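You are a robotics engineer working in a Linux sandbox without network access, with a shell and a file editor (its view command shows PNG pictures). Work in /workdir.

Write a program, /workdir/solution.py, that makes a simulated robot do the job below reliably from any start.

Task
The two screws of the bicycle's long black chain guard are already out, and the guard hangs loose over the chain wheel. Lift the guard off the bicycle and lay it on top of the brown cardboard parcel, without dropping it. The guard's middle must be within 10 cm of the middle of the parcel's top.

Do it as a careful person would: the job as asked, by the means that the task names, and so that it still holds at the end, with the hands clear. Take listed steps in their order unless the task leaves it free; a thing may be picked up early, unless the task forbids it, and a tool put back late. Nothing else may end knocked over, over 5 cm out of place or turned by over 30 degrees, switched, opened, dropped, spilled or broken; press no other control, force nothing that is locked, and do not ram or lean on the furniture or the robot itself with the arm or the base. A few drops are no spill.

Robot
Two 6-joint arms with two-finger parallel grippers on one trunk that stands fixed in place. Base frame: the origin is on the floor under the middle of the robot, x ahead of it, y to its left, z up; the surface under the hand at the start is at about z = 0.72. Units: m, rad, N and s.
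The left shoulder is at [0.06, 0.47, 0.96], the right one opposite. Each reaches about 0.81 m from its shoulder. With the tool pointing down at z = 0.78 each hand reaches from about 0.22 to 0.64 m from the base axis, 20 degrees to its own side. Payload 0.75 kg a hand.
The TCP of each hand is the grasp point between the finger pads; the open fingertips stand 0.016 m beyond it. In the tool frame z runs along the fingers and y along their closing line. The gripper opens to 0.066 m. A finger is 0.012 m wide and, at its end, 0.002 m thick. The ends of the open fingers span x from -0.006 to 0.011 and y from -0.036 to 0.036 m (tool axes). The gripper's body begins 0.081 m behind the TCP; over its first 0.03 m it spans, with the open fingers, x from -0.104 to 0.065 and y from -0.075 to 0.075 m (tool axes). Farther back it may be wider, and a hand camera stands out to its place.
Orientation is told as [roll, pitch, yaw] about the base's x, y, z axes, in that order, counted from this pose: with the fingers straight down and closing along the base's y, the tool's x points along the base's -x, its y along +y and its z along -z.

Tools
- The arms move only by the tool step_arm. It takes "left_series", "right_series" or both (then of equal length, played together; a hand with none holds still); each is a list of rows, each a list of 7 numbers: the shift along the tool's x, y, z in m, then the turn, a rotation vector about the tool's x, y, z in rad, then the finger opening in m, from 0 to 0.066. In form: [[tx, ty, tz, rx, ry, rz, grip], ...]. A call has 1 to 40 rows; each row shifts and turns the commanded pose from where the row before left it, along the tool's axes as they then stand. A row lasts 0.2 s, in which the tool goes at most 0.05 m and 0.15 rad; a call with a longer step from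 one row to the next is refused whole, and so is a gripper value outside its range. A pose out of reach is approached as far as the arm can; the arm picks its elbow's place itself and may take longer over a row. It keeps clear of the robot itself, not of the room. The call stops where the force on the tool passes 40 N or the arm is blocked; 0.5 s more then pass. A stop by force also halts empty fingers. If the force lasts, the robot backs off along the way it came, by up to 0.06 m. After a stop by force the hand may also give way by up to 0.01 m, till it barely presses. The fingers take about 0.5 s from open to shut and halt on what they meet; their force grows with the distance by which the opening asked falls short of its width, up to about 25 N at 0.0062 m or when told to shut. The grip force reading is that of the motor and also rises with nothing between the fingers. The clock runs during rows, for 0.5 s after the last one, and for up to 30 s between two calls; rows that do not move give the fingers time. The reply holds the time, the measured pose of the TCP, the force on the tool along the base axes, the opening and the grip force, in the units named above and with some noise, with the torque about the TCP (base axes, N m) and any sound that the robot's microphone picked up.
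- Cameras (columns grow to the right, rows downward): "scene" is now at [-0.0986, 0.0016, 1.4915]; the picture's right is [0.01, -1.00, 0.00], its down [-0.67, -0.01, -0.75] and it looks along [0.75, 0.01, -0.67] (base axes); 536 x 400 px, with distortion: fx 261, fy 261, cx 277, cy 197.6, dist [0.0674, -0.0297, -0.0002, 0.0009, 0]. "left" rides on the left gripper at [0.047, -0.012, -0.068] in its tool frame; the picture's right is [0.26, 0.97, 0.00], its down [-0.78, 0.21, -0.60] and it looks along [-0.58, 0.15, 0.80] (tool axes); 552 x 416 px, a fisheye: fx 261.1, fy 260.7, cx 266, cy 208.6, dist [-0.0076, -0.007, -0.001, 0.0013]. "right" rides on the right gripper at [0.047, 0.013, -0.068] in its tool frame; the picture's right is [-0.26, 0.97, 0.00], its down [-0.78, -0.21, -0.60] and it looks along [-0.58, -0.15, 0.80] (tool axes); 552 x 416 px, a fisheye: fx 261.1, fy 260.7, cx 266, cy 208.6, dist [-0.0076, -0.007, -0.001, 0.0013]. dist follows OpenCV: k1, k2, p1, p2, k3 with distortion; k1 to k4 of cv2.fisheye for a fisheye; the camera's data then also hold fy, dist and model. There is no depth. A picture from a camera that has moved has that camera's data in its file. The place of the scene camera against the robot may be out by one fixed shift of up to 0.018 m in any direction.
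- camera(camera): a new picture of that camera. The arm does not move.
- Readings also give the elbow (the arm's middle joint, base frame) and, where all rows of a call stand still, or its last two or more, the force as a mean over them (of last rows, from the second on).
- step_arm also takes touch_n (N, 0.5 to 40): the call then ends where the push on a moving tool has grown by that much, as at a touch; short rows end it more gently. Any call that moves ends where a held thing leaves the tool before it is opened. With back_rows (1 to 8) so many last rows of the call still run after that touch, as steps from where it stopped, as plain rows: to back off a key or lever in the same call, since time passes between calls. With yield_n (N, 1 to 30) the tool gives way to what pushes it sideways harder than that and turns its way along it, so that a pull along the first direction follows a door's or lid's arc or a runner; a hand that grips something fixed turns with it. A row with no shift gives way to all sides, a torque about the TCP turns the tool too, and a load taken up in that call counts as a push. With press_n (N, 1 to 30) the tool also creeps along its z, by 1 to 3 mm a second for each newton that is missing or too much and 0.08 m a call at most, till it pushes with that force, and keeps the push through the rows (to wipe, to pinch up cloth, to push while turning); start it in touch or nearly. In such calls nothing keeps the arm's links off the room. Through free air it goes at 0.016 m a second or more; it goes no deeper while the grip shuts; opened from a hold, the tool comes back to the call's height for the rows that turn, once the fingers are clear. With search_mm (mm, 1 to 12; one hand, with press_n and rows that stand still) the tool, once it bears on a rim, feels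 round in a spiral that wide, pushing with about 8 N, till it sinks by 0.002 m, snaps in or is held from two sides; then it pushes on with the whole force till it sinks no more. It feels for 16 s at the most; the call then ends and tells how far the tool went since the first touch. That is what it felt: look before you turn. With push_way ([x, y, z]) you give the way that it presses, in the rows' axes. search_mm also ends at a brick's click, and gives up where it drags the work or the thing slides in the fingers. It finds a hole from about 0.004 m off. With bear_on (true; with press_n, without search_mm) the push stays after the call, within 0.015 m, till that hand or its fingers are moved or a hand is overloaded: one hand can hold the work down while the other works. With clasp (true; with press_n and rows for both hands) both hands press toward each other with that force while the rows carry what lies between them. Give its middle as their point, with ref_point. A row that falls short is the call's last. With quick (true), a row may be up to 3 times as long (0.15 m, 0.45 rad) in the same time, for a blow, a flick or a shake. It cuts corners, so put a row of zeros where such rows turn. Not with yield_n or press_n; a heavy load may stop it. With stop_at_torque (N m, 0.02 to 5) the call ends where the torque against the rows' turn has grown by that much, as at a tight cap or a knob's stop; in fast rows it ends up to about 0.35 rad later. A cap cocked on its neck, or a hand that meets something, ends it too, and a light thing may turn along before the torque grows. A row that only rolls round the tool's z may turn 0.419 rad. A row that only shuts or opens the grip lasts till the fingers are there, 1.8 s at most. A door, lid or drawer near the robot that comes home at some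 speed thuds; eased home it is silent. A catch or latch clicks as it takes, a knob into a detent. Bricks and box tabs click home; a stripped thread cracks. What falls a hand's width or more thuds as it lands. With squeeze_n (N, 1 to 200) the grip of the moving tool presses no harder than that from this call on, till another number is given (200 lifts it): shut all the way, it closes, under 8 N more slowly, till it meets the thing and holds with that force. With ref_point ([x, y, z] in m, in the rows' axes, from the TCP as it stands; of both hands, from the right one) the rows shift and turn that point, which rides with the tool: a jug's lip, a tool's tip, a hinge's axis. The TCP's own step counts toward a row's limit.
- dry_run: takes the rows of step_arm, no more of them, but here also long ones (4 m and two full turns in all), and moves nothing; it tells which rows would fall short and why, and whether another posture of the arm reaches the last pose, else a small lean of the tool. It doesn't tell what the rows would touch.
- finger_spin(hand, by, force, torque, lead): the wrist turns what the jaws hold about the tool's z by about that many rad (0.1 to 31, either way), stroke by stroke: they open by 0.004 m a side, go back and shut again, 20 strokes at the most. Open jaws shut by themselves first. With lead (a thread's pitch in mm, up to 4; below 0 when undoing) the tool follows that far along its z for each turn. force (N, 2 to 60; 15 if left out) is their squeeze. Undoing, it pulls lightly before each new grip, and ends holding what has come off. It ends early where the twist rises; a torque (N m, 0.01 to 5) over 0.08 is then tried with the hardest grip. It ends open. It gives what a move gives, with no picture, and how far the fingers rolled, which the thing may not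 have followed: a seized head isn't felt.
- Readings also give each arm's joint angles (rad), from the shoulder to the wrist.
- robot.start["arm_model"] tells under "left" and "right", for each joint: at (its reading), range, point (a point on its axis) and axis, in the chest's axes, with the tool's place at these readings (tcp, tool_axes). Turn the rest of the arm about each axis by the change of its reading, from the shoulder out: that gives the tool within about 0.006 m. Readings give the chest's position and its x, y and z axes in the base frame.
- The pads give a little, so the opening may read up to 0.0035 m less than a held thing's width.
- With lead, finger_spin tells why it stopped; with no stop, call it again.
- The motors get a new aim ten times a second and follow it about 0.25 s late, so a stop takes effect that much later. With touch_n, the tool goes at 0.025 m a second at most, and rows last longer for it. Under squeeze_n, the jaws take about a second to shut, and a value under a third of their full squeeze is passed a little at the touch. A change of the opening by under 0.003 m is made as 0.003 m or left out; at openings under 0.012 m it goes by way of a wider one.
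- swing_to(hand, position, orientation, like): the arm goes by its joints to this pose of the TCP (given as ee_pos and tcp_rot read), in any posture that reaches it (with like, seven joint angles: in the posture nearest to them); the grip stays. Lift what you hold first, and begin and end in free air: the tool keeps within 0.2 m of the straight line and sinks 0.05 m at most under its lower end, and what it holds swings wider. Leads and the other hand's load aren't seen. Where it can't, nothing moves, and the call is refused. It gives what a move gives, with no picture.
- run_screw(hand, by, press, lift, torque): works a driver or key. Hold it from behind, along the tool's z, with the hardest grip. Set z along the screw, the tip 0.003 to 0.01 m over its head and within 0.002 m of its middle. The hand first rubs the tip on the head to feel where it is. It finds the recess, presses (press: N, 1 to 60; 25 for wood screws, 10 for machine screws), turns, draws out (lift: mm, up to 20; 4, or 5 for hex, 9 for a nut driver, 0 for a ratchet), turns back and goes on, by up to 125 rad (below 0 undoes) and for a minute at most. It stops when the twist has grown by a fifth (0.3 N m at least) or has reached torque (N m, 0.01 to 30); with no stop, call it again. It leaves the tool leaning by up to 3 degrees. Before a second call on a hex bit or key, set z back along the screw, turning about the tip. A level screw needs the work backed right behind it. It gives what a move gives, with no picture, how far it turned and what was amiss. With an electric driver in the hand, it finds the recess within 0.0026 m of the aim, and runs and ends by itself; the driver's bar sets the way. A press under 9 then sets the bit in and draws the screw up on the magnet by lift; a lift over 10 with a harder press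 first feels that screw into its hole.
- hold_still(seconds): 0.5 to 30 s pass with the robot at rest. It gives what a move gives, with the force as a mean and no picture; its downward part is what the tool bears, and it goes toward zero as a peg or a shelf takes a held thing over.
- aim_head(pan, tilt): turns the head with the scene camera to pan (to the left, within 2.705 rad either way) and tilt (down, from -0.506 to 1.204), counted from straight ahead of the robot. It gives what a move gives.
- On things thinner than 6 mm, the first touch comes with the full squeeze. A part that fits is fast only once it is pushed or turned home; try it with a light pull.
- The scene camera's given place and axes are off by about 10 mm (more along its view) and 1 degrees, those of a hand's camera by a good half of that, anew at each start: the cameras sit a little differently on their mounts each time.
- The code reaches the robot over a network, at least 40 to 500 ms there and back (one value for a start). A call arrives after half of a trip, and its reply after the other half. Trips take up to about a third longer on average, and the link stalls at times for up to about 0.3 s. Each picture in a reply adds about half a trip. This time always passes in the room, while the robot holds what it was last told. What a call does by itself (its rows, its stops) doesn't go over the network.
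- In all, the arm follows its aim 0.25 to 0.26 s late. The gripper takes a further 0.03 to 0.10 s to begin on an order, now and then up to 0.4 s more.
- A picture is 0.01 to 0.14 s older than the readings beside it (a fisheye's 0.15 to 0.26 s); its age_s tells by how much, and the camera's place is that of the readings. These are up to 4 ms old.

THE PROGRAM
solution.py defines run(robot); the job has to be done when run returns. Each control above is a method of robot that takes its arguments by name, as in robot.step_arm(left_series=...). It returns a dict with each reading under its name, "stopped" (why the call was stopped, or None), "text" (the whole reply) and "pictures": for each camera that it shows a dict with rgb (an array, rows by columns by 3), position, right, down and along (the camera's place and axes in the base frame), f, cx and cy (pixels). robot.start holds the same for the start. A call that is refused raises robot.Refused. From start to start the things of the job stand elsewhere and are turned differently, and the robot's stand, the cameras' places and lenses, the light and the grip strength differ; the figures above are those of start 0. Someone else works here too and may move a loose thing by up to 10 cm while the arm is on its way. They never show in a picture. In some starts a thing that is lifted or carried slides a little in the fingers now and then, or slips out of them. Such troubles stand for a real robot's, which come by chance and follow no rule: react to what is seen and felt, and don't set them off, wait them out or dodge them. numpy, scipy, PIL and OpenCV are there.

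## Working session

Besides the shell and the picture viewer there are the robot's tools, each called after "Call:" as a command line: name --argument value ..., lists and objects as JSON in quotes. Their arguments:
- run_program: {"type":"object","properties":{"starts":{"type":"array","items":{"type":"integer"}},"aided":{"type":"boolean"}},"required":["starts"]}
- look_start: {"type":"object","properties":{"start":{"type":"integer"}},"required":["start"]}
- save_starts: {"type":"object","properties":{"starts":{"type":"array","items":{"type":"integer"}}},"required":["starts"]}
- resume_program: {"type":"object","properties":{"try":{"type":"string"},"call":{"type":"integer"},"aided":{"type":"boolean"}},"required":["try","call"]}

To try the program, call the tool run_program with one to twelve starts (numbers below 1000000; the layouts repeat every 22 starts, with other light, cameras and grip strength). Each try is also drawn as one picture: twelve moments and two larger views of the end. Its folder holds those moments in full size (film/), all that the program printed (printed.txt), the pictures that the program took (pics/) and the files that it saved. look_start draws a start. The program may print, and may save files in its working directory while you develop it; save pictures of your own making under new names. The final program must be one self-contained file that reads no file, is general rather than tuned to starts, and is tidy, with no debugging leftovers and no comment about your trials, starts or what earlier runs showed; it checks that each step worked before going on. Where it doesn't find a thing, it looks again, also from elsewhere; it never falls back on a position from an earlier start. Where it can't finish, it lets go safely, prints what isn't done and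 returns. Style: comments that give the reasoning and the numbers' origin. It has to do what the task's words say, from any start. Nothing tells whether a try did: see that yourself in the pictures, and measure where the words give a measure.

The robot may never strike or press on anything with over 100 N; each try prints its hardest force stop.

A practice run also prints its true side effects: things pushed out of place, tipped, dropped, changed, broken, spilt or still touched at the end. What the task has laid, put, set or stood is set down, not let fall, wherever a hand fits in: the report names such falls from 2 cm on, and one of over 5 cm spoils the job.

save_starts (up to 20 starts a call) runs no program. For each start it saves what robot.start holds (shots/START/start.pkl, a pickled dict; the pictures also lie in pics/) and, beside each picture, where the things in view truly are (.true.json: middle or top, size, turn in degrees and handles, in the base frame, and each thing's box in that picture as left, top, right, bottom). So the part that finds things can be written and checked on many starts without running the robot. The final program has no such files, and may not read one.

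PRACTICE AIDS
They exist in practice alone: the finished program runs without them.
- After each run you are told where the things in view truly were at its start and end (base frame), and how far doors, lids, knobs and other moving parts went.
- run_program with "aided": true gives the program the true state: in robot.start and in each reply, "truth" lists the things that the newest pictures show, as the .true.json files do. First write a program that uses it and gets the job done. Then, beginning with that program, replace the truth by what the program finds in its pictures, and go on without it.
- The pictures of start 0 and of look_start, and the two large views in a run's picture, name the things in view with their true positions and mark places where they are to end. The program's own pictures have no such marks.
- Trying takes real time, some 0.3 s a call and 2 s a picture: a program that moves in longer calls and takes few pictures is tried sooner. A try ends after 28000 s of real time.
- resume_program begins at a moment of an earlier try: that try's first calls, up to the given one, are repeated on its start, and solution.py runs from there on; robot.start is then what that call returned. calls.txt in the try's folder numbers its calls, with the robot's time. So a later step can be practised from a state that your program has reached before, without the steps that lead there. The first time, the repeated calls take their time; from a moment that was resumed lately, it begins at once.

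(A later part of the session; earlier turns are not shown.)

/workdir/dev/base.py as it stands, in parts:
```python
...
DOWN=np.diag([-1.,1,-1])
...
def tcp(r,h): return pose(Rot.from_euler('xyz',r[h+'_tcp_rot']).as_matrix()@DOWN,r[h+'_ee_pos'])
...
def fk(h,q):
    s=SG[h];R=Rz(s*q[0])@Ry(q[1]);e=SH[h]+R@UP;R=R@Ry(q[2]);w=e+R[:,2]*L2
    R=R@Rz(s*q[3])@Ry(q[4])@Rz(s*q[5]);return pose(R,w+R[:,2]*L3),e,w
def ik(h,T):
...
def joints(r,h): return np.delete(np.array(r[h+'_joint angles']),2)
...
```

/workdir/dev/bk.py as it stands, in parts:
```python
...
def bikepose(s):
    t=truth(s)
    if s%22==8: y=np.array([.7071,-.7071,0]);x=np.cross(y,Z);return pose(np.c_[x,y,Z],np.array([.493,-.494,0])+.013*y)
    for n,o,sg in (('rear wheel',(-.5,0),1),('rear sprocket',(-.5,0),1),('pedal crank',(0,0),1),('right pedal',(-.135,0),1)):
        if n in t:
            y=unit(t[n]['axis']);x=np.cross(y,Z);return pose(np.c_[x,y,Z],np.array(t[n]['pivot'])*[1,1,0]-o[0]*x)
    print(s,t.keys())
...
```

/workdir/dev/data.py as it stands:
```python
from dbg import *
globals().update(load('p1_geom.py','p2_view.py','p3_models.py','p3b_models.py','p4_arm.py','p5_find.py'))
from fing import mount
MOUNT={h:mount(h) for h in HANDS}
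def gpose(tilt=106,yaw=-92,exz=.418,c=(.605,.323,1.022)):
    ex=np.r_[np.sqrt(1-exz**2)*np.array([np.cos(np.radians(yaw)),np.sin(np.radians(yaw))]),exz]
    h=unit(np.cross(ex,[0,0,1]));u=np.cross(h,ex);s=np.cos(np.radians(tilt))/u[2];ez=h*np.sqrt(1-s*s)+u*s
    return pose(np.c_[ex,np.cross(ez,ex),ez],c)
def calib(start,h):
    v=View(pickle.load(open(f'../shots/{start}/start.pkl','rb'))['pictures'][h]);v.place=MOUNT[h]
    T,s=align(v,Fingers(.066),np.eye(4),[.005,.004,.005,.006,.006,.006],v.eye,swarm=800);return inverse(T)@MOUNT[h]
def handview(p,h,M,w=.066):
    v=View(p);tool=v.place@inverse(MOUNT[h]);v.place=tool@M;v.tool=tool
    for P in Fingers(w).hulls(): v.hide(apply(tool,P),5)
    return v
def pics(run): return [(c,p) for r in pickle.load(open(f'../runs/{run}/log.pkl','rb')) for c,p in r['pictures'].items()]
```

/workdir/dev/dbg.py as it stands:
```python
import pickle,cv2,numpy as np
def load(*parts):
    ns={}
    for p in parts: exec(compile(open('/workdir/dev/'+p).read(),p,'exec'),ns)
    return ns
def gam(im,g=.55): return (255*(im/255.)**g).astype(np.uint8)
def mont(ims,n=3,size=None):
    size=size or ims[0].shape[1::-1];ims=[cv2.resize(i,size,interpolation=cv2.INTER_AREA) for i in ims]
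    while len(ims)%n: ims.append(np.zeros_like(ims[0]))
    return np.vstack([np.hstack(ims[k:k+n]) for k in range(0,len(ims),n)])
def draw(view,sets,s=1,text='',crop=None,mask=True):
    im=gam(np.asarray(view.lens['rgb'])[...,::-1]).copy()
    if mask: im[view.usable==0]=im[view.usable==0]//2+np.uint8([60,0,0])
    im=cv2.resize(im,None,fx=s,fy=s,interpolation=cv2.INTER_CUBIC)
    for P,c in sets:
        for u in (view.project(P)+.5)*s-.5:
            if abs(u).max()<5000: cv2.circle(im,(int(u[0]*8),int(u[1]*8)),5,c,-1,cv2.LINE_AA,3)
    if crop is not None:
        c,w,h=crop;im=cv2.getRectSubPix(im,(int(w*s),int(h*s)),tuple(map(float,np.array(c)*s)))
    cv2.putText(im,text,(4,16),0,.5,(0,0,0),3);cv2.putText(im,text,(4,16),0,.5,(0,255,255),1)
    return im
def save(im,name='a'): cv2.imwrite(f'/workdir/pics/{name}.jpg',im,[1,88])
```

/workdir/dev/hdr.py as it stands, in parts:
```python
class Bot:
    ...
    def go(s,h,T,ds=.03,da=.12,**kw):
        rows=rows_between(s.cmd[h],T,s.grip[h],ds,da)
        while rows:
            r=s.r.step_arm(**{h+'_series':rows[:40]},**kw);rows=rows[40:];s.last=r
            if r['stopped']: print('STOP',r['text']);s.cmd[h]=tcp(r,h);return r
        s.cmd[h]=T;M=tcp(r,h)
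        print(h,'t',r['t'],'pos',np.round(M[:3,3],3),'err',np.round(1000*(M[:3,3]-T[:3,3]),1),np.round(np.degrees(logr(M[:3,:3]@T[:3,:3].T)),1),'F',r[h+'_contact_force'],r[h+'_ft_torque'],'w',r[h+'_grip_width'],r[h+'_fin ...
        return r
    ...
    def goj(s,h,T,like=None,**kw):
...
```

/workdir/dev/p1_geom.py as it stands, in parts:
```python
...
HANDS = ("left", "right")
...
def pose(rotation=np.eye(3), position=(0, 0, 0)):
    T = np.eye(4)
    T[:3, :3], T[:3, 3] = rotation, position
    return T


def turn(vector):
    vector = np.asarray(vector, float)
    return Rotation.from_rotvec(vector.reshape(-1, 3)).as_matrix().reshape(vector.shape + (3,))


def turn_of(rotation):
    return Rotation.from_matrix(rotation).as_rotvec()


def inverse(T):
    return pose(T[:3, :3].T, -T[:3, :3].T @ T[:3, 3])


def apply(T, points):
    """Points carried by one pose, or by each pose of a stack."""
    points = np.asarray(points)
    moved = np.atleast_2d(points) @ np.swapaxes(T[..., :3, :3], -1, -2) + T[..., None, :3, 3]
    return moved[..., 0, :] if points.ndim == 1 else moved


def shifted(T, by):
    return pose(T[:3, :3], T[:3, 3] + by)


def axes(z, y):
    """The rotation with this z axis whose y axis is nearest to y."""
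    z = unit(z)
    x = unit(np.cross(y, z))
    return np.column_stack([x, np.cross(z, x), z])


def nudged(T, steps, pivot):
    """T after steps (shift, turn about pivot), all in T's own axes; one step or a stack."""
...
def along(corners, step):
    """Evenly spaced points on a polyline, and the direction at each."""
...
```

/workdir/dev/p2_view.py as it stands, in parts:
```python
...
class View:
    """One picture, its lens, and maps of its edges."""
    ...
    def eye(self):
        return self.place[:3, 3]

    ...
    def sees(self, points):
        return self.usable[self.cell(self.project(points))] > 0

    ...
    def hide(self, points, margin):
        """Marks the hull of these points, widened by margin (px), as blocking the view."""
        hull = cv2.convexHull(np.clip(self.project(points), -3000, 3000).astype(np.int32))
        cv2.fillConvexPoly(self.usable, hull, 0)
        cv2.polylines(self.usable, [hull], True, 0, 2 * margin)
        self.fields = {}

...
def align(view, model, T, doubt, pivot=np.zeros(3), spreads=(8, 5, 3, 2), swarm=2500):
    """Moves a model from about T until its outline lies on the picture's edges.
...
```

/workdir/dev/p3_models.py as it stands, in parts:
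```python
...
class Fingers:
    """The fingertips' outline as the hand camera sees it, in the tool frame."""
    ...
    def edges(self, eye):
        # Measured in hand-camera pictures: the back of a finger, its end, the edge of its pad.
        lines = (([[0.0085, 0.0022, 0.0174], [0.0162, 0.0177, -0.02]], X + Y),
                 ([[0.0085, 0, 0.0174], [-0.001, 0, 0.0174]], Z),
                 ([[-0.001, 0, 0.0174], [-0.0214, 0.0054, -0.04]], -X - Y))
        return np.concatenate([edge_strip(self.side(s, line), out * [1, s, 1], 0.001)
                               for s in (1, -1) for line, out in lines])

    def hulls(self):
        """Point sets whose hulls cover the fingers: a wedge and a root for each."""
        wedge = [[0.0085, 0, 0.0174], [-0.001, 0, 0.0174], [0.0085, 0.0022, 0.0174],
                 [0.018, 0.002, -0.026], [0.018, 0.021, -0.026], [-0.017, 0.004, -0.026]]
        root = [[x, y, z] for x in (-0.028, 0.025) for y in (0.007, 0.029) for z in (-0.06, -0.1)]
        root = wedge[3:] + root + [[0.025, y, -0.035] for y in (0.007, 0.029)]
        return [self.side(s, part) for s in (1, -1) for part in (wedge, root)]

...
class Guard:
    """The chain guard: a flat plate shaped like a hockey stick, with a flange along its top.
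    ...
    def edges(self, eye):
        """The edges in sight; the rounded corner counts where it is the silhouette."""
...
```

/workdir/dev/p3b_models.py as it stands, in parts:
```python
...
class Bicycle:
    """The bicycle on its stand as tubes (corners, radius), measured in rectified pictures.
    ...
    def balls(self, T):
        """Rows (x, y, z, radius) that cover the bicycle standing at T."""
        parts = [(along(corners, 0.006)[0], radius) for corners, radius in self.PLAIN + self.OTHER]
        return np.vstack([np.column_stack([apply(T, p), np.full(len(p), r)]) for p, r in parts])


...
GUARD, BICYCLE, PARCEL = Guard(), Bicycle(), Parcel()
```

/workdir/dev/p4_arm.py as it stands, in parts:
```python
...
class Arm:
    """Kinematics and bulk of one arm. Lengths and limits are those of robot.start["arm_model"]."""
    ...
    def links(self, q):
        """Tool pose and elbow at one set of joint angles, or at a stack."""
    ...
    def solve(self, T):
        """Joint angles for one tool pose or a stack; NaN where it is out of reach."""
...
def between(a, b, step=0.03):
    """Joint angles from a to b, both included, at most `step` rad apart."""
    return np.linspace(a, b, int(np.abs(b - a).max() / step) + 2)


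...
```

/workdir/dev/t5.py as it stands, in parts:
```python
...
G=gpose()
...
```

View /workdir/pics/b.jpg

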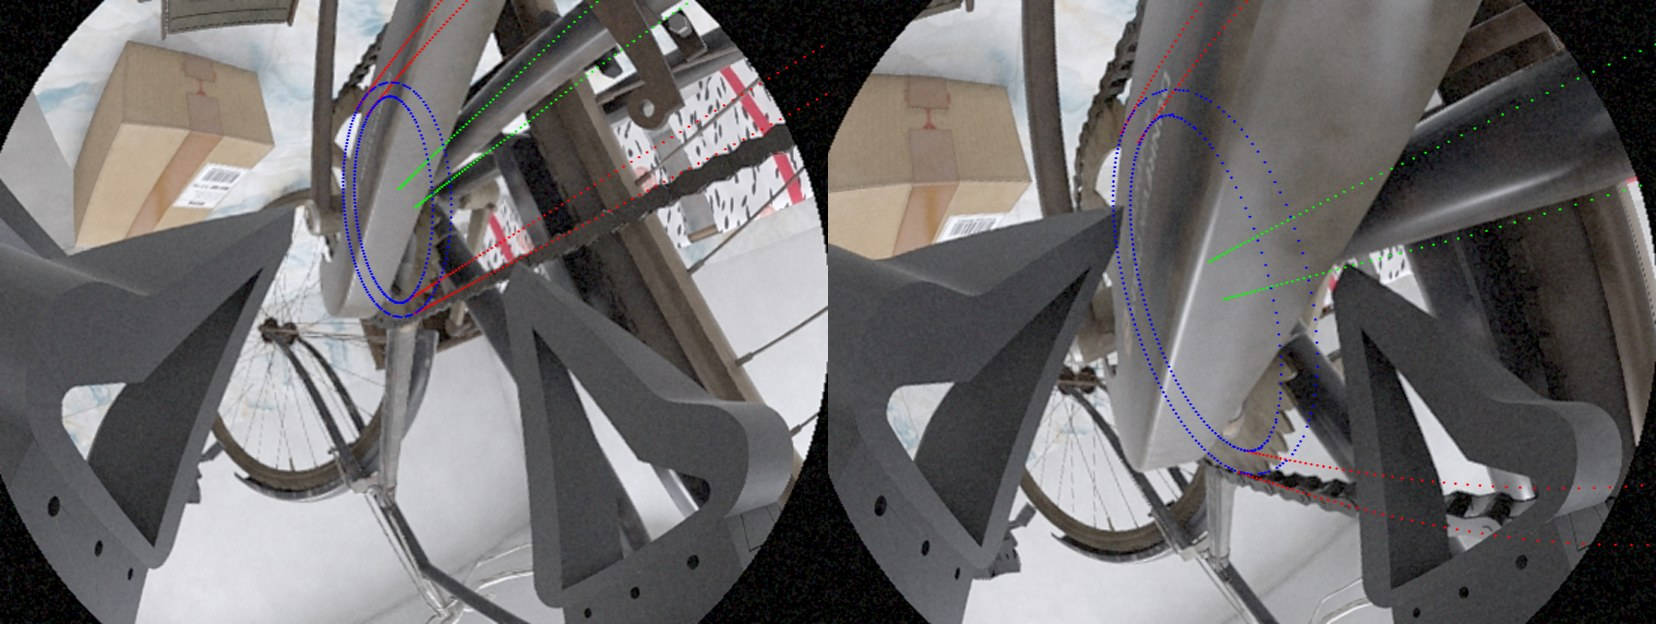

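View /workdir/pics/a.jpg

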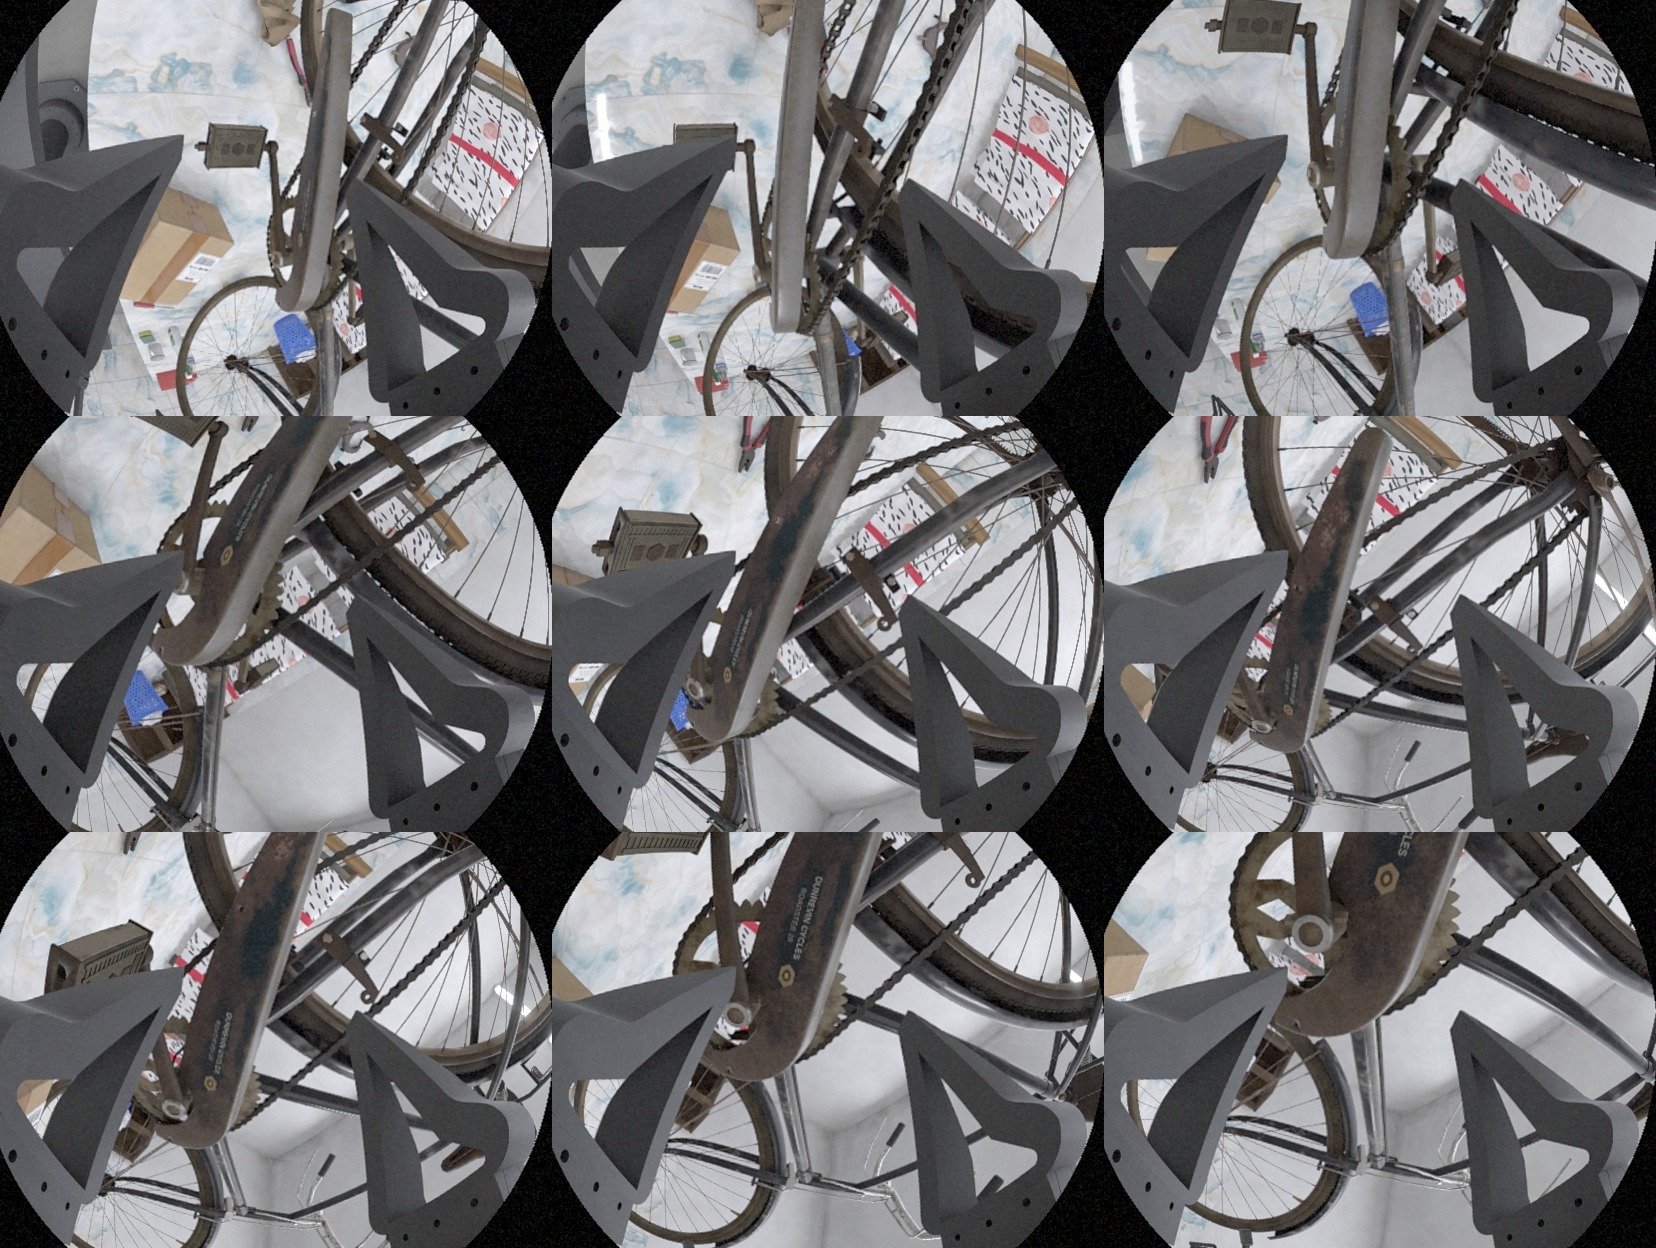

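```bash
cd /workdir/dev; cat > e9.py <<'EOF'
def run(robot):
    b=Bot(robot);h='left';rng=np.random.default_rng(1);out=[]
    import builtins;pr=builtins.print;builtins.print=lambda *a,**k:None
    for q0 in ([.5,-.2,1.6,.7,.9,-1.7],[.9,.3,1.0,.1,.8,-.3]):
        q0=np.array(q0);b.goj(h,fk(h,q0)[0]);q=q0.copy()
        for i in range(16):
            q=q0+rng.uniform(-1,1,6)*(.07 if i%4==0 else 0) if i%4==0 else q+rng.normal(size=6)*.02
            m0=joints(b.last,h);b.go(h,fk(h,q)[0],ds=.01);out.append((q.copy(),m0,joints(b.last,h),ik(h,tcp(b.last,h))))
            if i%8==7: b.last=robot.hold_still(seconds=2);out.append((q.copy(),out[-1][2],joints(b.last,h),ik(h,tcp(b.last,h))))
    builtins.print=pr
    pickle.dump(out,open('fr.pkl','wb'))
    T=fk(h,[.3,-.3,1.5,0,1.5,0])[0];e=Rot.from_matrix(T[:3,:3]@DOWN).as_euler('xyz');t=b.last['t']
    r=robot.swing_to(hand=h,position=T[:3,3].tolist(),orientation=e.tolist(),like=[.3,-.3,0,1.5,0,1.5,0]);print(t,r['t'],joints(r,h),r['text'][-300:])
EOF
cat base.py hdr.py e9.py > ../solution.py
```

```text
(no output)
```

Call:
run_program --starts '[3,9]'

```text
start 3: the program ran to its end; ended at 66 s after 39 calls; force stops 0; side effects: none; picture: runs/012_start3/film.png
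truly, at the start (base frame, m): chain guard middle [0.705, 0.223, 1.022], turned -92.0 degrees; parcel middle [0.534, -0.097, 0.795], turned 102.0 degrees; stand catch middle [0.68, 0.631, 1.092], turned to -0.0 degrees (shut 0.0, open 90.0); rear guard bracket middle [0.699, 0.337, 1.11], turned to 0.0 degrees (shut 0.0, open 0.0); front wheel middle [0.722, -0.521, 1.063], turned to -0.6 degrees (shut 0.0, open 360.0); rear sprocket middle [0.715, 0.597, 1.112], turned to -2.3 degrees (shut 0.0, open 360.0); right pedal middle [0.612, 0.232, 0.942], turned to 0.0 degrees (shut 0.0, open 360.0)
truly, at the end (base frame, m): chain guard middle [0.705, 0.223, 1.022], turned -92.0 degrees; parcel middle [0.534, -0.097, 0.795], turned 102.0 degrees; rear guard bracket middle [0.699, 0.337, 1.11], turned to 0.0 degrees (shut 0.0, open 0.0); right pedal middle [0.612, 0.232, 0.942], turned to 0.0 degrees (shut 0.0, open 360.0); stand catch middle [0.68, 0.631, 1.092], turned to -0.0 degrees (shut 0.0, open 90.0); rear sprocket middle [0.715, 0.597, 1.112], turned to -2.3 degrees (shut 0.0, open 360.0); rear brake stirrup middle [0.759, 0.242, 1.053], slid to -0.0 (shut 0.0, open 0.004); front wheel middle [0.722, -0.521, 1.063], turned to -0.6 degrees (shut 0.0, open 360.0); rear wheel middle [0.762, 0.597, 1.112], turned to 0.0 degrees (shut 0.0, open 360.0)
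truly, parts that move: stand catch turns from 0 (shut) to 90 (open) degrees: -0 at the start, -0 to -0 on the way, -0 at the end; rear guard bracket turns from 0 (shut) to 0 (open) degrees: 0 at the start, 0 to 0 on the way, 0 at the end; front wheel turns from 0 (shut) to 360 (open) degrees: -0.6 at the start, -0.6 to -0.6 on the way, -0.6 at the end; rear sprocket turns from 0 (shut) to 360 (open) degrees: -2.3 at the start, -2.3 to -2.3 on the way, -2.3 at the end; right pedal turns from 0 (shut) to 360 (open) degrees: 0 at the start, 0 to 0 on the way, 0 at the end; pedal crank turns from 0 (shut) to 360 (open) degrees: -1 at the start, -1 to -1 on the way, -1 at the end; rear brake stirrup slides from 0 (shut) to 4 (open) mm: -0 at the start, -0 to -0 on the way, -0 at the end; long brake rod slides from -1 (shut) to 5 (open) mm: -0 at the start, -0 to -0 on the way, -0 at the end
63.7 65.5 [ 0.309 -0.271  1.497 -0.003  1.494 -0.002] 0.03]
right_grip_width: 0.0661
right_finger_force: 0.1
right_joint angles: [0.0, -0.335, 0.0, 1.583, 0.003, 1.902, -0.005]
right_elbow: [0.0181, -0.47, 1.2631]
chest position: [0.0, -0.0001, 0.9597]
chest axes: [[1.0, 0.0001, 0.0], [-0.0001, 1.0, 0.0], [0.0, 0.0, 1.0]]
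head pan, tilt: [0.115, 0.773]

start 9: the program ran to its end; ended at 57 s after 39 calls; force stops 0; side effects: none; picture: runs/012_start9/film.png
truly, at the start (base frame, m): chain guard middle [0.705, 0.223, 1.022], turned -92.0 degrees; parcel middle [0.556, -0.077, 0.795], turned -148.0 degrees; stand catch middle [0.68, 0.631, 1.092], turned to -0.0 degrees (shut 0.0, open 90.0); rear guard bracket middle [0.699, 0.337, 1.11], turned to 0.0 degrees (shut 0.0, open 0.0); front wheel middle [0.722, -0.521, 1.063], turned to -0.6 degrees (shut 0.0, open 360.0); rear sprocket middle [0.715, 0.597, 1.112], turned to -2.3 degrees (shut 0.0, open 360.0); right pedal middle [0.612, 0.232, 0.942], turned to 0.0 degrees (shut 0.0, open 360.0)
truly, at the end (base frame, m): chain guard middle [0.705, 0.223, 1.022], turned -92.0 degrees; parcel middle [0.556, -0.077, 0.795], turned -148.0 degrees; rear guard bracket middle [0.699, 0.337, 1.11], turned to 0.0 degrees (shut 0.0, open 0.0); right pedal middle [0.612, 0.232, 0.942], turned to 0.0 degrees (shut 0.0, open 360.0); stand catch middle [0.68, 0.631, 1.092], turned to -0.0 degrees (shut 0.0, open 90.0); rear sprocket middle [0.715, 0.597, 1.112], turned to -2.3 degrees (shut 0.0, open 360.0); rear brake stirrup middle [0.759, 0.242, 1.053], slid to -0.0 (shut 0.0, open 0.004); front wheel middle [0.722, -0.521, 1.063], turned to -0.6 degrees (shut 0.0, open 360.0); rear wheel middle [0.762, 0.597, 1.112], turned to 0.0 degrees (shut 0.0, open 360.0)
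truly, parts that move: stand catch turns from 0 (shut) to 90 (open) degrees: -0 at the start, -0 to -0 on the way, -0 at the end; rear guard bracket turns from 0 (shut) to 0 (open) degrees: 0 at the start, 0 to 0 on the way, 0 at the end; front wheel turns from 0 (shut) to 360 (open) degrees: -0.6 at the start, -0.6 to -0.6 on the way, -0.6 at the end; rear sprocket turns from 0 (shut) to 360 (open) degrees: -2.3 at the start, -2.3 to -2.3 on the way, -2.3 at the end; right pedal turns from 0 (shut) to 360 (open) degrees: 0 at the start, 0 to 0 on the way, 0 at the end; pedal crank turns from 0 (shut) to 360 (open) degrees: -1 at the start, -1 to -1 on the way, -1 at the end; rear brake stirrup slides from 0 (shut) to 4 (open) mm: -0 at the start, -0 to -0 on the way, -0 at the end; long brake rod slides from -1 (shut) to 5 (open) mm: -0 at the start, -0 to -0 on the way, -0 at the end
55.6 57.2 [ 0.307 -0.276  1.503 -0.003  1.491  0.002] 02]
right_grip_width: 0.066
right_finger_force: 0.0
right_joint angles: [0.002, -0.333, 0.0, 1.583, -0.002, 1.904, 0.002]
right_elbow: [0.0179, -0.4701, 1.263]
chest position: [-0.0, 0.0002, 0.9602]
chest axes: [[1.0, 0.0001, 0.0], [-0.0001, 1.0, 0.0], [0.0, 0.0, 1.0]]
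head pan, tilt: [0.017, 0.754]
```

```bash
cd /workdir/dev; python3 - <<'EOF'
import pickle,numpy as np
np.set_printoptions(linewidth=200,suppress=True)
for r in ('012_start3','012_start9'):
    o=pickle.load(open(f'../runs/{r}/fr.pkl','rb'));print(r)
    for q,m0,m1,k in o[:36 if r[-1]=='3' else 0]: print(np.round(1000*(m1-m0)).astype(int),'  err',np.round(1000*(m1-q)).astype(int))
    mv=np.array([m1-m0 for q,m0,m1,k in o]);er=np.array([m1-q for q,m0,m1,k in o])
    for half in (slice(0,18),slice(18,36)):
        for sg in (1,-1): print(sg,[round(1000*np.median(er[half][sg*mv[half][:,j]>.004,j]),1) for j in range(6)])
    print('fk diff',np.round(1000*np.mean([min(k,key=lambda q:abs(q-m1).sum())-m1 for q,m0,m1,k in o],0),1))
EOF
```

```text
012_start3
[  9  63 -35  60 -35  -8]   err [  6  -6  12 -19  -3   8]
[-9 17 -7  6  5  5]   err [  8  -1  -2 -19   2   2]
[-16   0   0  20   0  -7]   err [  7   3   7 -11   1   1]
[-14   0  -3  -2  21  17]   err [ 8  8  4 -7 -4 -2]
[  98  -14   48 -114  -42   56]   err [  2  29  -6 -15   3   2]
[  2   6 -10 -10  37  19]   err [  7  -8   6 -17  -1   8]
[ 10   1 -31   5   2 -26]   err [  4   3   8 -16  -2   7]
[ -7   0 -20  -1   1  -2]   err [ 10   5   7 -15  -2   4]
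[-1  0 -1  1  0 -1]   err [  9   5   6 -14  -2   3]
[-112    0   80   75  -35  -11]   err [  8  22  -8 -16   3   5]
[-12   0  -9  20   0 -23]   err [  6   5   5 -14   4   7]
[ -9   0   0  -7 -15  -3]   err [ 4  4 -1 -2 11  0]
[ -5   0   7 -44  -4  24]   err [  8  -1  -9 -13   2  -1]
[126 -49   0 -75  81  20]   err [  4  29   3 -15  -2   6]
[-18  -5 -10   5   7 -18]   err [ 15  26   2 -26   1  21]
[-33   0   8   2   0 -14]   err [  6   8  -3 -11   1  -2]
[ 5  0  4 -7  0 21]   err [  2  -9  -4 -16   6  -2]
[0 0 2 0 0 0]   err [  2  -9  -2 -16   6  -2]
[-47  11  -5  22  -2   0]   err [ 10  -3   7 -17  -2   3]
[ 12   3   5  21   7 -12]   err [  5   3  -2 -20  -2   8]
[-26  35  -2  -9   9  -7]   err [  9   3  -1 -15   4   5]
[  9   0   0  -5   4 -23]   err [ 1  2 -2 -6 -1  3]
[ 66   0  21 -59 -28  33]   err [  4   6 -18 -18  19   3]
[-14   0  17 -14 -18   0]   err [ 10  31 -12 -15  11   9]
[  4   0   6   0 -14  -7]   err [  3  40 -12 -12  14   9]
[-11   0  -9 -28  19  -2]   err [ 11  39   1 -18   4   8]
[ 0 -1 -3  0  4  0]   err [ 11  38  -2 -18   8   8]
[  7   0 -60  98  12 -19]   err [  1  13  -6 -19  11   5]
[-17  10 -14 -11  -7 -12]   err [ 7  6 -8 -9 22  1]
[ 26   2  -2 -43  -7  16]   err [  1  32 -14  -9  15  -1]
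[ 0  0  2  1  2 43]   err [  6  45 -16 -22   4   3]
[ 31 -39  56  -5  -4   6]   err [  6  46 -13 -22  16   8]
[  0 -36  19   2 -24   0]   err [  2  43 -10  -9  15  -4]
[ 28   0   2 -30  52  29]   err [  4  33 -12 -20  10   7]
[-15  -4   0 -30   4  -7]   err [ 12  45 -13 -19  10   9]
[ 0 -2  2  0  0  0]   err [ 12  43 -11 -19  10   9]
1 [np.float64(3.6), np.float64(-6.1), np.float64(-5.8), np.float64(-16.2), np.float64(-1.3), np.float64(1.8)]
-1 [np.float64(8.0), np.float64(28.5), np.float64(6.5), np.float64(-15.1), np.float64(2.5), np.float64(6.6)]
1 [np.float64(3.6), np.float64(2.8), np.float64(-12.3), np.float64(-18.6), np.float64(6.1), np.float64(2.5)]
-1 [np.float64(10.0), np.float64(44.8), np.float64(-2.4), np.float64(-16.6), np.float64(15.5), np.float64(5.1)]
fk diff [-0.1 -0.7  1.2  0.8 -0.2 -0. ]
012_start9
1 [np.float64(3.6), np.float64(-4.1), np.float64(-4.2), np.float64(-14.7), np.float64(-0.3), np.float64(0.6)]
-1 [np.float64(7.1), np.float64(28.7), np.float64(6.3), np.float64(-14.5), np.float64(4.5), np.float64(4.2)]
1 [np.float64(2.9), np.float64(4.4), np.float64(-9.3), np.float64(-17.8), np.float64(2.2), np.float64(4.1)]
-1 [np.float64(7.0), np.float64(46.8), np.float64(-1.5), np.float64(-13.3), np.float64(11.3), np.float64(4.7)]
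fk diff [-0.4 -0.7  0.8  1.  -0.2  0.1]
```

```bash
cd /workdir/dev; cat > p6_hand.py <<'EOF'


# ---------------------------------------------------------------- moving a hand

class Setback(Exception):
    """A step did not work out; the job looks again and goes on from what it then sees."""


class Hand:
    """One arm with its gripper and camera, moved by joint paths that are sent as tool rows."""

    # Friction lets each joint's command swing this far (rad) before the joint turns back;
    # measured in free air. At the shoulder that is 2 cm at the tool, so it is fed forward.
    PLAY = np.array([0.004, 0.036, 0.011, 0.003, 0.006, 0.003])
    FAST, STEADY, SLOW = 0.035, 0.02, 0.005     # m per row: empty, carrying, near things
    OPEN = 0.066

    def __init__(self, robot, side):
        self.robot, self.side, self.arm = robot, side, Arm(side)
        self.read(robot.start)
        self.aim, self.opening, self.aim_known = self.tool, self.width, True
        self.bias, self.slack = np.zeros(6), np.zeros(6)
        # The camera sits up to 12 mm off its stated place; the fingers in view show where.
        view = View(robot.start["pictures"][side])
        self.stated = view.place = inverse(self.tool) @ view.place
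        fingers, support = align(view, Fingers(self.width), np.eye(4),
                                 [0.005, 0.004, 0.005, 0.006, 0.006, 0.006], view.eye, swarm=800)
        self.mount = inverse(fingers) @ self.stated if support > 0.5 else self.stated

    def read(self, reply):
        turned = Rotation.from_euler("xyz", reply[self.side + "_tcp_rot"]).as_matrix()
        self.tool = pose(turned @ DOWN, reply[self.side + "_ee_pos"])
        self.q = np.delete(np.array(reply[self.side + "_joint angles"], float), 2)   # 2 is a dummy
        self.width = reply[self.side + "_grip_width"]
        self.reply = reply

    def send(self, aims, **options):
        """Commands these tool poses, a row each. Returns why the robot stopped, or None."""
        rows, at = [], self.aim
        for aim in aims:
            step = inverse(at) @ aim
            spin, shift = turn_of(step[:3, :3]), step[:3, 3]
            parts = int(max(np.linalg.norm(shift) / 0.049, np.linalg.norm(spin) / 0.149)) + 1
            rows += [[*map(float, shift @ turn(spin * i / parts) / parts), *map(float, spin / parts),
                      float(self.opening)] for i in range(parts)]
            at = aim
        for first in range(0, len(rows), 40):
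            self.read(self.robot.step_arm(**{self.side + "_series": rows[first:first + 40]}, **options))
            if self.reply["stopped"]:
                self.aim, self.aim_known = self.tool, False
                self.bias, self.slack = np.zeros(6), np.zeros(6)
                return self.reply["stopped"]
        self.aim = at
        return None

    def follow(self, corners, pace, **options):
        """Runs a joint path from here, easing in and out. Returns why it stopped, or None."""
        before, corners = self.q, [self.q, *corners]
        path = np.vstack([between(a, b, 0.01) for a, b in zip(corners, corners[1:])])
        tools = self.arm.links(path)[0]
        spins = Rotation.from_matrix(np.swapaxes(tools[:-1, :3, :3], 1, 2) @ tools[1:, :3, :3]).magnitude()
        # A turn counts as the sweep of the guard's ends, 0.25 m from the fingers.
        run = np.r_[0, np.cumsum(np.maximum(np.linalg.norm(np.diff(tools[:, :3, 3], axis=0), axis=1),
                                            0.25 * spins) + 1e-9)]
        ticks = np.arange(int(run[-1] / pace) + 2 + 2 * (run[-1] > 0.04))
        speed = np.minimum(np.minimum(ticks + 1, ticks[::-1] + 1) / 3, 1)
        marks = np.cumsum(speed) * run[-1] / speed.sum()
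        aims, last = [], before
        for q in np.column_stack([np.interp(marks, run, joint) for joint in path.T]):
            sense = np.clip((q - last) / 0.002, -1, 1)
            self.slack = np.clip(self.slack + sense * self.PLAY, -self.PLAY / 2, self.PLAY / 2)
            aims.append(self.arm.links(q + self.bias + self.slack)[0])
            last = q
        stopped = self.send(aims, **options)
        if not stopped:
            # What is left is sag under the load; the cap keeps a blocked hand to some 25 N.
            self.bias = np.clip(self.bias + 0.8 * (last - self.q), -0.045, 0.045)
        return stopped

    def slide(self, goal, pace, **options):
        """Moves the tool straight to a pose. Returns why it stopped, or None."""
        step = inverse(self.tool) @ goal
        shares = np.linspace(0, 1, int(np.linalg.norm(step[:3, 3]) / 0.02) + 2)[1:, None]
        way = self.arm.solve(nudged(self.tool, shares * np.r_[step[:3, 3], turn_of(step[:3, :3])], np.zeros(3)))
        if np.isnan(way).any() or np.abs(np.diff([self.q, *way], axis=0)).max() > 1.0:
            return "out of reach"
        return self.follow(way, pace, **options)

    def settle(self, goal, within=0.002):
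        """Like slide, and repeated until the readings agree."""
        for _ in range(4):
            stopped = self.slide(goal, self.SLOW)
            if stopped or np.linalg.norm(self.tool[:3, 3] - goal[:3, 3]) < within:
                return stopped
        return None

    def grip(self, opening, squeeze=200):
        self.opening = opening
        return self.send([self.aim] * 4, squeeze_n=squeeze)

    def look(self):
        """A hand-camera picture, placed by the calibrated mount, with the fingers masked."""
        self.read(self.robot.hold_still(seconds=0.5))       # the picture is up to 0.26 s old
        view = View(self.robot.camera(camera=self.side)["pictures"][self.side])
        view.place = self.tool @ self.mount
        for part in Fingers(self.width).hulls():
            view.hide(apply(self.tool, part), 5)
        return view
EOF
sed -i 's/^HANDS = .*/HANDS = ("left", "right")\nDOWN = np.diag([-1.0, 1, -1])                # tool axes at a read orientation of zero/' p1_geom.py
sed -i "s/'p5_find.py'/'p5_find.py','p6_hand.py'/" data.py
cat > cl.py <<'EOF'
from data import *
def graspA(x,th,ph,depth=.02,off=0):
    th,ph=np.radians([th,ph]);R=axes([np.sin(ph)*np.cos(th),-np.cos(ph)*np.cos(th),-np.sin(th)],[0,np.sin(th),-np.cos(th)])
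    rim=np.array([x,.0555,-.0145])
    return pose(R,rim+R@[0,-off,depth-.017])
# dense finger surface
def hull_pts(w):
    out=[]
    for P in Fingers(w).hulls():
        for a in P:
            for b in P: out.append(np.linspace(a,b,15))
    out.append(np.array([[x,y,z] for x in np.linspace(-.02,.02,9) for y in np.linspace(-.075,.075,31) for z in (-.072,-.09,-.106)]))
    return np.vstack(out)
parts={'stay':Bicycle.OTHER[10],'chain':Bicycle.OTHER[11],'wheel':Bicycle.OTHER[13]}
trees={k:(cKDTree(along(c,.002)[0]),r) for k,(c,r) in parts.items()}
w=.05
for x in (.015,.03,.045):
  for ph in (-15,0,15,30):
    s=''
    for th in (0,5,10,15,20):
        T=Bicycle.HANGING@graspA(x,th,ph,.02,w/2-.005);P=apply(T,hull_pts(w))
        s+=' | th%2d '%th+' '.join('%3d'%round(1000*(t.query(P)[0].min()-r)) for t,r in trees.values())
    print('x',x,'ph%3d'%ph,s)
EOF
python3 cl.py
```

```text
x 0.015 ph-15  | th 0   2  -5  30 | th 5   3  -4  30 | th10   3   0  30 | th15   3   4  31 | th20   3   9  31
x 0.015 ph  0  | th 0   1  -5  26 | th 5   2  -5  27 | th10   2  -5  27 | th15   2  -4  28 | th20   1   3  28
x 0.015 ph 15  | th 0  -1  -5  22 | th 5   0  -4  22 | th10   1  -5  23 | th15   1  -4  24 | th20   0   3  25
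x 0.015 ph 30  | th 0  -6  -5  19 | th 5  -4  -5  20 | th10  -1  -4  20 | th15   0  -2  21 | th20  -1   6  22
x 0.03 ph-15  | th 0   5  -6  17 | th 5   4  -5  18 | th10   4  -1  18 | th15   3   4  19 | th20   2   9  19
x 0.03 ph  0  | th 0   4  -5  13 | th 5   3  -5  14 | th10   3  -3  14 | th15   2   0  15 | th20   0   5  16
x 0.03 ph 15  | th 0   3  -5   9 | th 5   3  -5  10 | th10   2  -4  10 | th15   1  -5  11 | th20  -1   2  12
x 0.03 ph 30  | th 0   1  -5   7 | th 5   2  -5   7 | th10   2  -5   8 | th15   1  -3   8 | th20   0   4  10
x 0.045 ph-15  | th 0   7  -5   5 | th 5   6  -5   5 | th10   5  -1   6 | th15   4   3   7 | th20   3   8   7
x 0.045 ph  0  | th 0   6  -5   1 | th 5   5  -4   1 | th10   4   0   2 | th15   3   5   2 | th20   2   9   4
x 0.045 ph 15  | th 0   6  -5  -2 | th 5   5  -5  -2 | th10   4  -4  -2 | th15   3  -5  -1 | th20   3   1   0
x 0.045 ph 30  | th 0   7  -5  -3 | th 5   6  -5  -3 | th10   6  -5  -4 | th15   5  -5  -3 | th20   5   2  -2
```

```bash
cd /workdir/dev; cat > cl2.py <<'EOF'
from bk import *
def graspB(x,psi,depth=.03,roll=0,flip=1,al=0):
    psi,roll,al=np.radians([psi,roll,al]);lo=np.interp(x,Guard.BELLY[::-1,0][:6],Guard.BELLY[::-1,1][:6])
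    R=turn([0,0,-roll])@turn([-al,0,0])@axes([np.sin(psi),0,-np.cos(psi)],[0,flip,0])
    return pose(R,np.array([x,(lo+.0555)/2,.0155])+R@[-.002,0,depth-.017])
def box(x,y,z): return np.array([[a,b,c] for a in np.linspace(*x,7) for b in np.linspace(*y,15) for c in np.linspace(*z,5)])
def hull_pts(w):
    out=[np.linspace(a,b,12) for P in Fingers(w).hulls() for a in P for b in P]
    out+=[box((-.02,.02),(-.075,.075),(-.106,-.072)),box((-.03,.03),(-.03,.03),(-.2,-.08)),box((-.11,-.03),(-.021,.021),(-.145,-.095)),box((.03,.065),(-.025,.025),(-.09,-.065))]
    return np.vstack(out)
if __name__=='__main__':
  pedal=cKDTree(np.vstack([box((-.175,-.095),(-.202,-.107),(.928,.956)),along([[0,-.085,1.058],[-.135,-.09,.942]],.004)[0]]))
  bb=BICYCLE.balls(np.eye(4));bt=cKDTree(bb[:,:3]);gt=cKDTree(GUARD.body[GUARD.body[:,0]<-.15])
  for flip in (1,-1):
   for x in (-.04,-.06,-.08,-.1):
    s=''
    for psi in (0,15,30,45,55):
        A=graspB(x,psi,flip=flip,roll=5);T=Bicycle.HANGING@A;P=apply(T,hull_pts(.066));d,i=bt.query(P)
        s+=' | psi%2d ped %3d bike %3d tail %3d'%(psi,1000*pedal.query(P)[0].min(),1000*(d-bb[i,3]).min(),1000*gt.query(apply(A,hull_pts(.066)[-2100:]))[0].min())
    print(flip,x,s)
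  np.set_printoptions(linewidth=200,suppress=True)
  for s in (0,1,3,5,7,15,17,19):
    for h in HANDS:
      for psi in (0,30,45):
        for flip in (1,-1):
            T=bikepose(s)@Bicycle.HANGING@graspB(-.07,psi,flip=flip,roll=5);q=Arm(h).solve(T)
            if not np.isnan(q).any(): print(s,h,psi,flip,np.round(q,2))
EOF
python3 cl2.py
```

```text
1 -0.04  | psi 0 ped   0 bike  -4 tail  72 | psi15 ped   0 bike  -3 tail  52 | psi30 ped   0 bike  -3 tail  35 | psi45 ped   1 bike  -3 tail  17 | psi55 ped   1 bike  -2 tail  16
1 -0.06  | psi 0 ped   0 bike  -1 tail  60 | psi15 ped   0 bike  -2 tail  39 | psi30 ped   1 bike  -5 tail  18 | psi45 ped   1 bike  -4 tail   3 | psi55 ped   3 bike  -3 tail   2
1 -0.08  | psi 0 ped   1 bike   9 tail  53 | psi15 ped   0 bike   6 tail  33 | psi30 ped   6 bike   2 tail  13 | psi45 ped   5 bike   0 tail   0 | psi55 ped  17 bike   0 tail   2
1 -0.1  | psi 0 ped   1 bike  19 tail  52 | psi15 ped   5 bike  16 tail  33 | psi30 ped   5 bike  12 tail  13 | psi45 ped  13 bike  11 tail   1 | psi55 ped  35 bike  11 tail   2
-1 -0.04  | psi 0 ped   0 bike  -5 tail  82 | psi15 ped   0 bike  -2 tail  50 | psi30 ped   0 bike  -1 tail  15 | psi45 ped   0 bike   0 tail   2 | psi55 ped   1 bike   1 tail   1
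-1 -0.06  | psi 0 ped   0 bike  -3 tail  82 | psi15 ped   0 bike  -4 tail  50 | psi30 ped   1 bike  -4 tail  15 | psi45 ped   4 bike  -4 tail   2 | psi55 ped  11 bike  -1 tail   2
-1 -0.08  | psi 0 ped   0 bike   7 tail  78 | psi15 ped   1 bike   4 tail  50 | psi30 ped   9 bike   0 tail  15 | psi45 ped  15 bike   0 tail   2 | psi55 ped  23 bike   0 tail   0
-1 -0.1  | psi 0 ped   3 bike  18 tail  67 | psi15 ped  11 bike  14 tail  50 | psi30 ped  16 bike  11 tail  15 | psi45 ped  29 bike  10 tail   2 | psi55 ped  38 bike   8 tail   2
0 left 0 1 [ 0.26  0.44  2.08 -2.78  1.27  1.72]
0 left 0 -1 [ 0.25  0.45  2.08 -2.79  1.27 -1.42]
0 left 30 1 [0.01 0.54 2.03 2.75 1.46 1.98]
0 left 30 -1 [-0.    0.54  2.02  2.74  1.46 -1.16]
0 left 45 1 [-0.09  0.61  1.9   2.42  1.56  2.07]
0 left 45 -1 [-0.1   0.61  1.88  2.42  1.55 -1.06]
1 left 0 1 [ 0.86  0.65  1.65 -2.2   1.34  1.26]
1 left 0 -1 [ 0.85  0.65  1.66 -2.21  1.34 -1.87]
1 left 30 1 [ 0.67  0.61  1.86 -2.93  1.34  1.6 ]
1 left 30 -1 [ 0.66  0.61  1.87 -2.94  1.34 -1.54]
3 left 0 1 [ 0.41  0.74  1.48 -2.57  1.04  1.47]
3 left 0 -1 [ 0.4   0.74  1.49 -2.58  1.04 -1.66]
3 left 30 1 [0.22 0.78 1.51 2.92 1.15 1.93]
3 left 30 -1 [ 0.21  0.78  1.5   2.91  1.15 -1.2 ]
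3 left 45 1 [0.13 0.84 1.38 2.57 1.24 2.11]
3 left 45 -1 [ 0.12  0.85  1.37  2.57  1.24 -1.02]
7 left 0 1 [ 0.82  1.    0.96 -1.79  1.79  0.7 ]
7 left 0 -1 [ 0.82  0.98  0.99 -1.78  1.8  -2.42]
7 left 30 1 [ 0.78  0.76  1.55 -2.18  1.55  1.01]
7 left 30 -1 [ 0.77  0.75  1.57 -2.18  1.55 -2.12]
7 left 45 1 [ 0.71  0.68  1.74 -2.46  1.47  1.14]
7 left 45 -1 [ 0.7   0.67  1.75 -2.47  1.47 -1.99]
15 left 0 1 [ 0.45  0.39  2.19 -2.6   1.37  1.65]
15 left 0 -1 [ 0.44  0.39  2.2  -2.61  1.37 -1.49]
15 left 30 1 [0.16 0.46 2.21 2.89 1.53 1.87]
15 left 30 -1 [ 0.15  0.46  2.2   2.88  1.53 -1.27]
15 left 45 1 [0.04 0.51 2.11 2.53 1.61 1.94]
15 left 45 -1 [ 0.03  0.52  2.1   2.52  1.61 -1.19]
17 left 0 1 [ 0.55  0.68  1.59 -2.45  1.15  1.4 ]
17 left 0 -1 [ 0.54  0.68  1.6  -2.46  1.16 -1.73]
17 left 45 1 [0.25 0.74 1.6  2.7  1.3  1.97]
17 left 45 -1 [ 0.24  0.75  1.59  2.69  1.3  -1.16]
19 left 0 1 [ 0.78  0.74  1.47 -2.24  1.24  1.22]
19 left 0 -1 [ 0.78  0.74  1.49 -2.25  1.24 -1.91]
19 left 45 1 [0.49 0.72 1.66 2.92 1.27 1.79]
19 left 45 -1 [ 0.48  0.72  1.65  2.91  1.27 -1.34]
```

```bash
cd /workdir/dev; cat > xh.py <<'EOF'

import pickle
LOG=[]
def graspA(x,th,ph,depth=.02,off=0,flip=1):
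    th,ph=np.radians([th,ph]);R=axes([np.sin(ph)*np.cos(th),-np.cos(ph)*np.cos(th),-np.sin(th)],[0,np.sin(th),-np.cos(th)])
    rim=np.array([x,.0555,-.0145])
    return pose(R@np.diag([flip,flip,1]),rim+R@[-.003*flip,-off,depth-.017])
def back(T,d): return shifted(T,-d*T[:3,2])
def fitlook(H,G,d,x=.04):
    v=H.look();N,s=align(v,GUARD,G,d,pivot=np.array([x,.04,0]));I=inverse(H.tool)@N
    LOG.append((H.side,v.lens,v.place,v.usable,N));pickle.dump(LOG,open('log.pkl','wb'))
    print('  fit',round(s,2),'rim',np.round(1000*apply(I,[x,.0555,-.0145])),'th',round(np.degrees(np.arcsin(-I[2,2]))),'ph',round(np.degrees(np.arctan2(I[2,0],-I[2,1]))),'w',H.width,'F',H.reply[H.side+'_contact_force'],'bias',np.round(1000*H.bias).astype(int).tolist())
    return N
def tr(robot):
    t={t['name']:t for t in robot.camera(camera='scene')['truth']};g=t.get('chain guard',{});print('   truth',g.get('centre'),g.get('yaw'),g.get('tilt'),g.get('foot_top_z'),t.get('right pedal',{}).get('centre'))
def truebike(robot):
    t=[t for t in robot.start['truth'] if t['name']=='chain guard'][0]
    B=pose(turn([0,0,np.radians(t['yaw']+2)]));return shifted(B,np.array(t['centre'])-apply(B,Bicycle.HANGING[:3,3]))
EOF
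cat > e10.py <<'EOF'
def run(robot):
    H=Hand(robot,'left');B=truebike(robot);G=B@Bicycle.HANGING
    A=graspA(.04,28,12,.016,.023);H.opening=.058
    def go(T,f=None,pace=Hand.SLOW):
        s=H.slide(T,pace) if f is None else f(T);print('go',s,np.round(1000*(H.tool[:3,3]-T[:3,3]),1),H.reply['t'])
    print(H.follow([H.arm.solve(back(G@A,.13))],Hand.FAST));G=fitlook(H,G,[.012]*3+[.04]*3)
    go(back(G@A,.06),H.settle);G=fitlook(H,G,[.006]*3+[.03]*3)
    go(back(G@A,.025),H.settle);G=fitlook(H,G,[.004]*3+[.02]*3)
    go(G@A,H.settle);G=fitlook(H,G,[.004]*3+[.02]*3);tr(robot)
    print(H.grip(0));G=fitlook(H,G,[.005]*3+[.15,.05,.05]);tr(robot)
    T=H.tool
    for d in ([0,-.008,.012],[0,-.01,.012],[0,-.012,.012],[0,-.02,.012],[0,-.04,.01],[0,-.06,0]):
        I=inverse(H.tool)@G;T=shifted(T,B[:3,:3]@d)
        go(T);G=fitlook(H,H.tool@I,[.005]*3+[.15,.05,.1]);tr(robot)
EOF
cat > mk.sh <<'EOF'
cd /workdir/dev; cat p1_geom.py p2_view.py p3_models.py p3b_models.py p4_arm.py p5_find.py p6_hand.py "$@" > ../solution.py
EOF
cat > vl.py <<'EOF'
from data import *
import sys
L=pickle.load(open(f'../runs/{sys.argv[1]}/log.pkl','rb'));ims=[]
idx=[int(a) for a in sys.argv[2:]] or range(min(12,len(L)))
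for i in idx:
    h,lens,place,us,N=L[i][:5];v=View(lens);v.place=place;m=L[i][5] if len(L[i])>5 else 'guard';m={'guard':GUARD,'parcel':PARCEL,'bike':BICYCLE}[m]
    ims.append(draw(v,[(apply(N,m.edges(apply(inverse(N),v.eye))[::2,0]),(0,255,0))] if N is not None else [],mask=False,text=f'{i} {h}'))
save(mont(ims,3,(480,362)))
EOF
sh mk.sh xh.py e10.py
```

```text
(no output)
```

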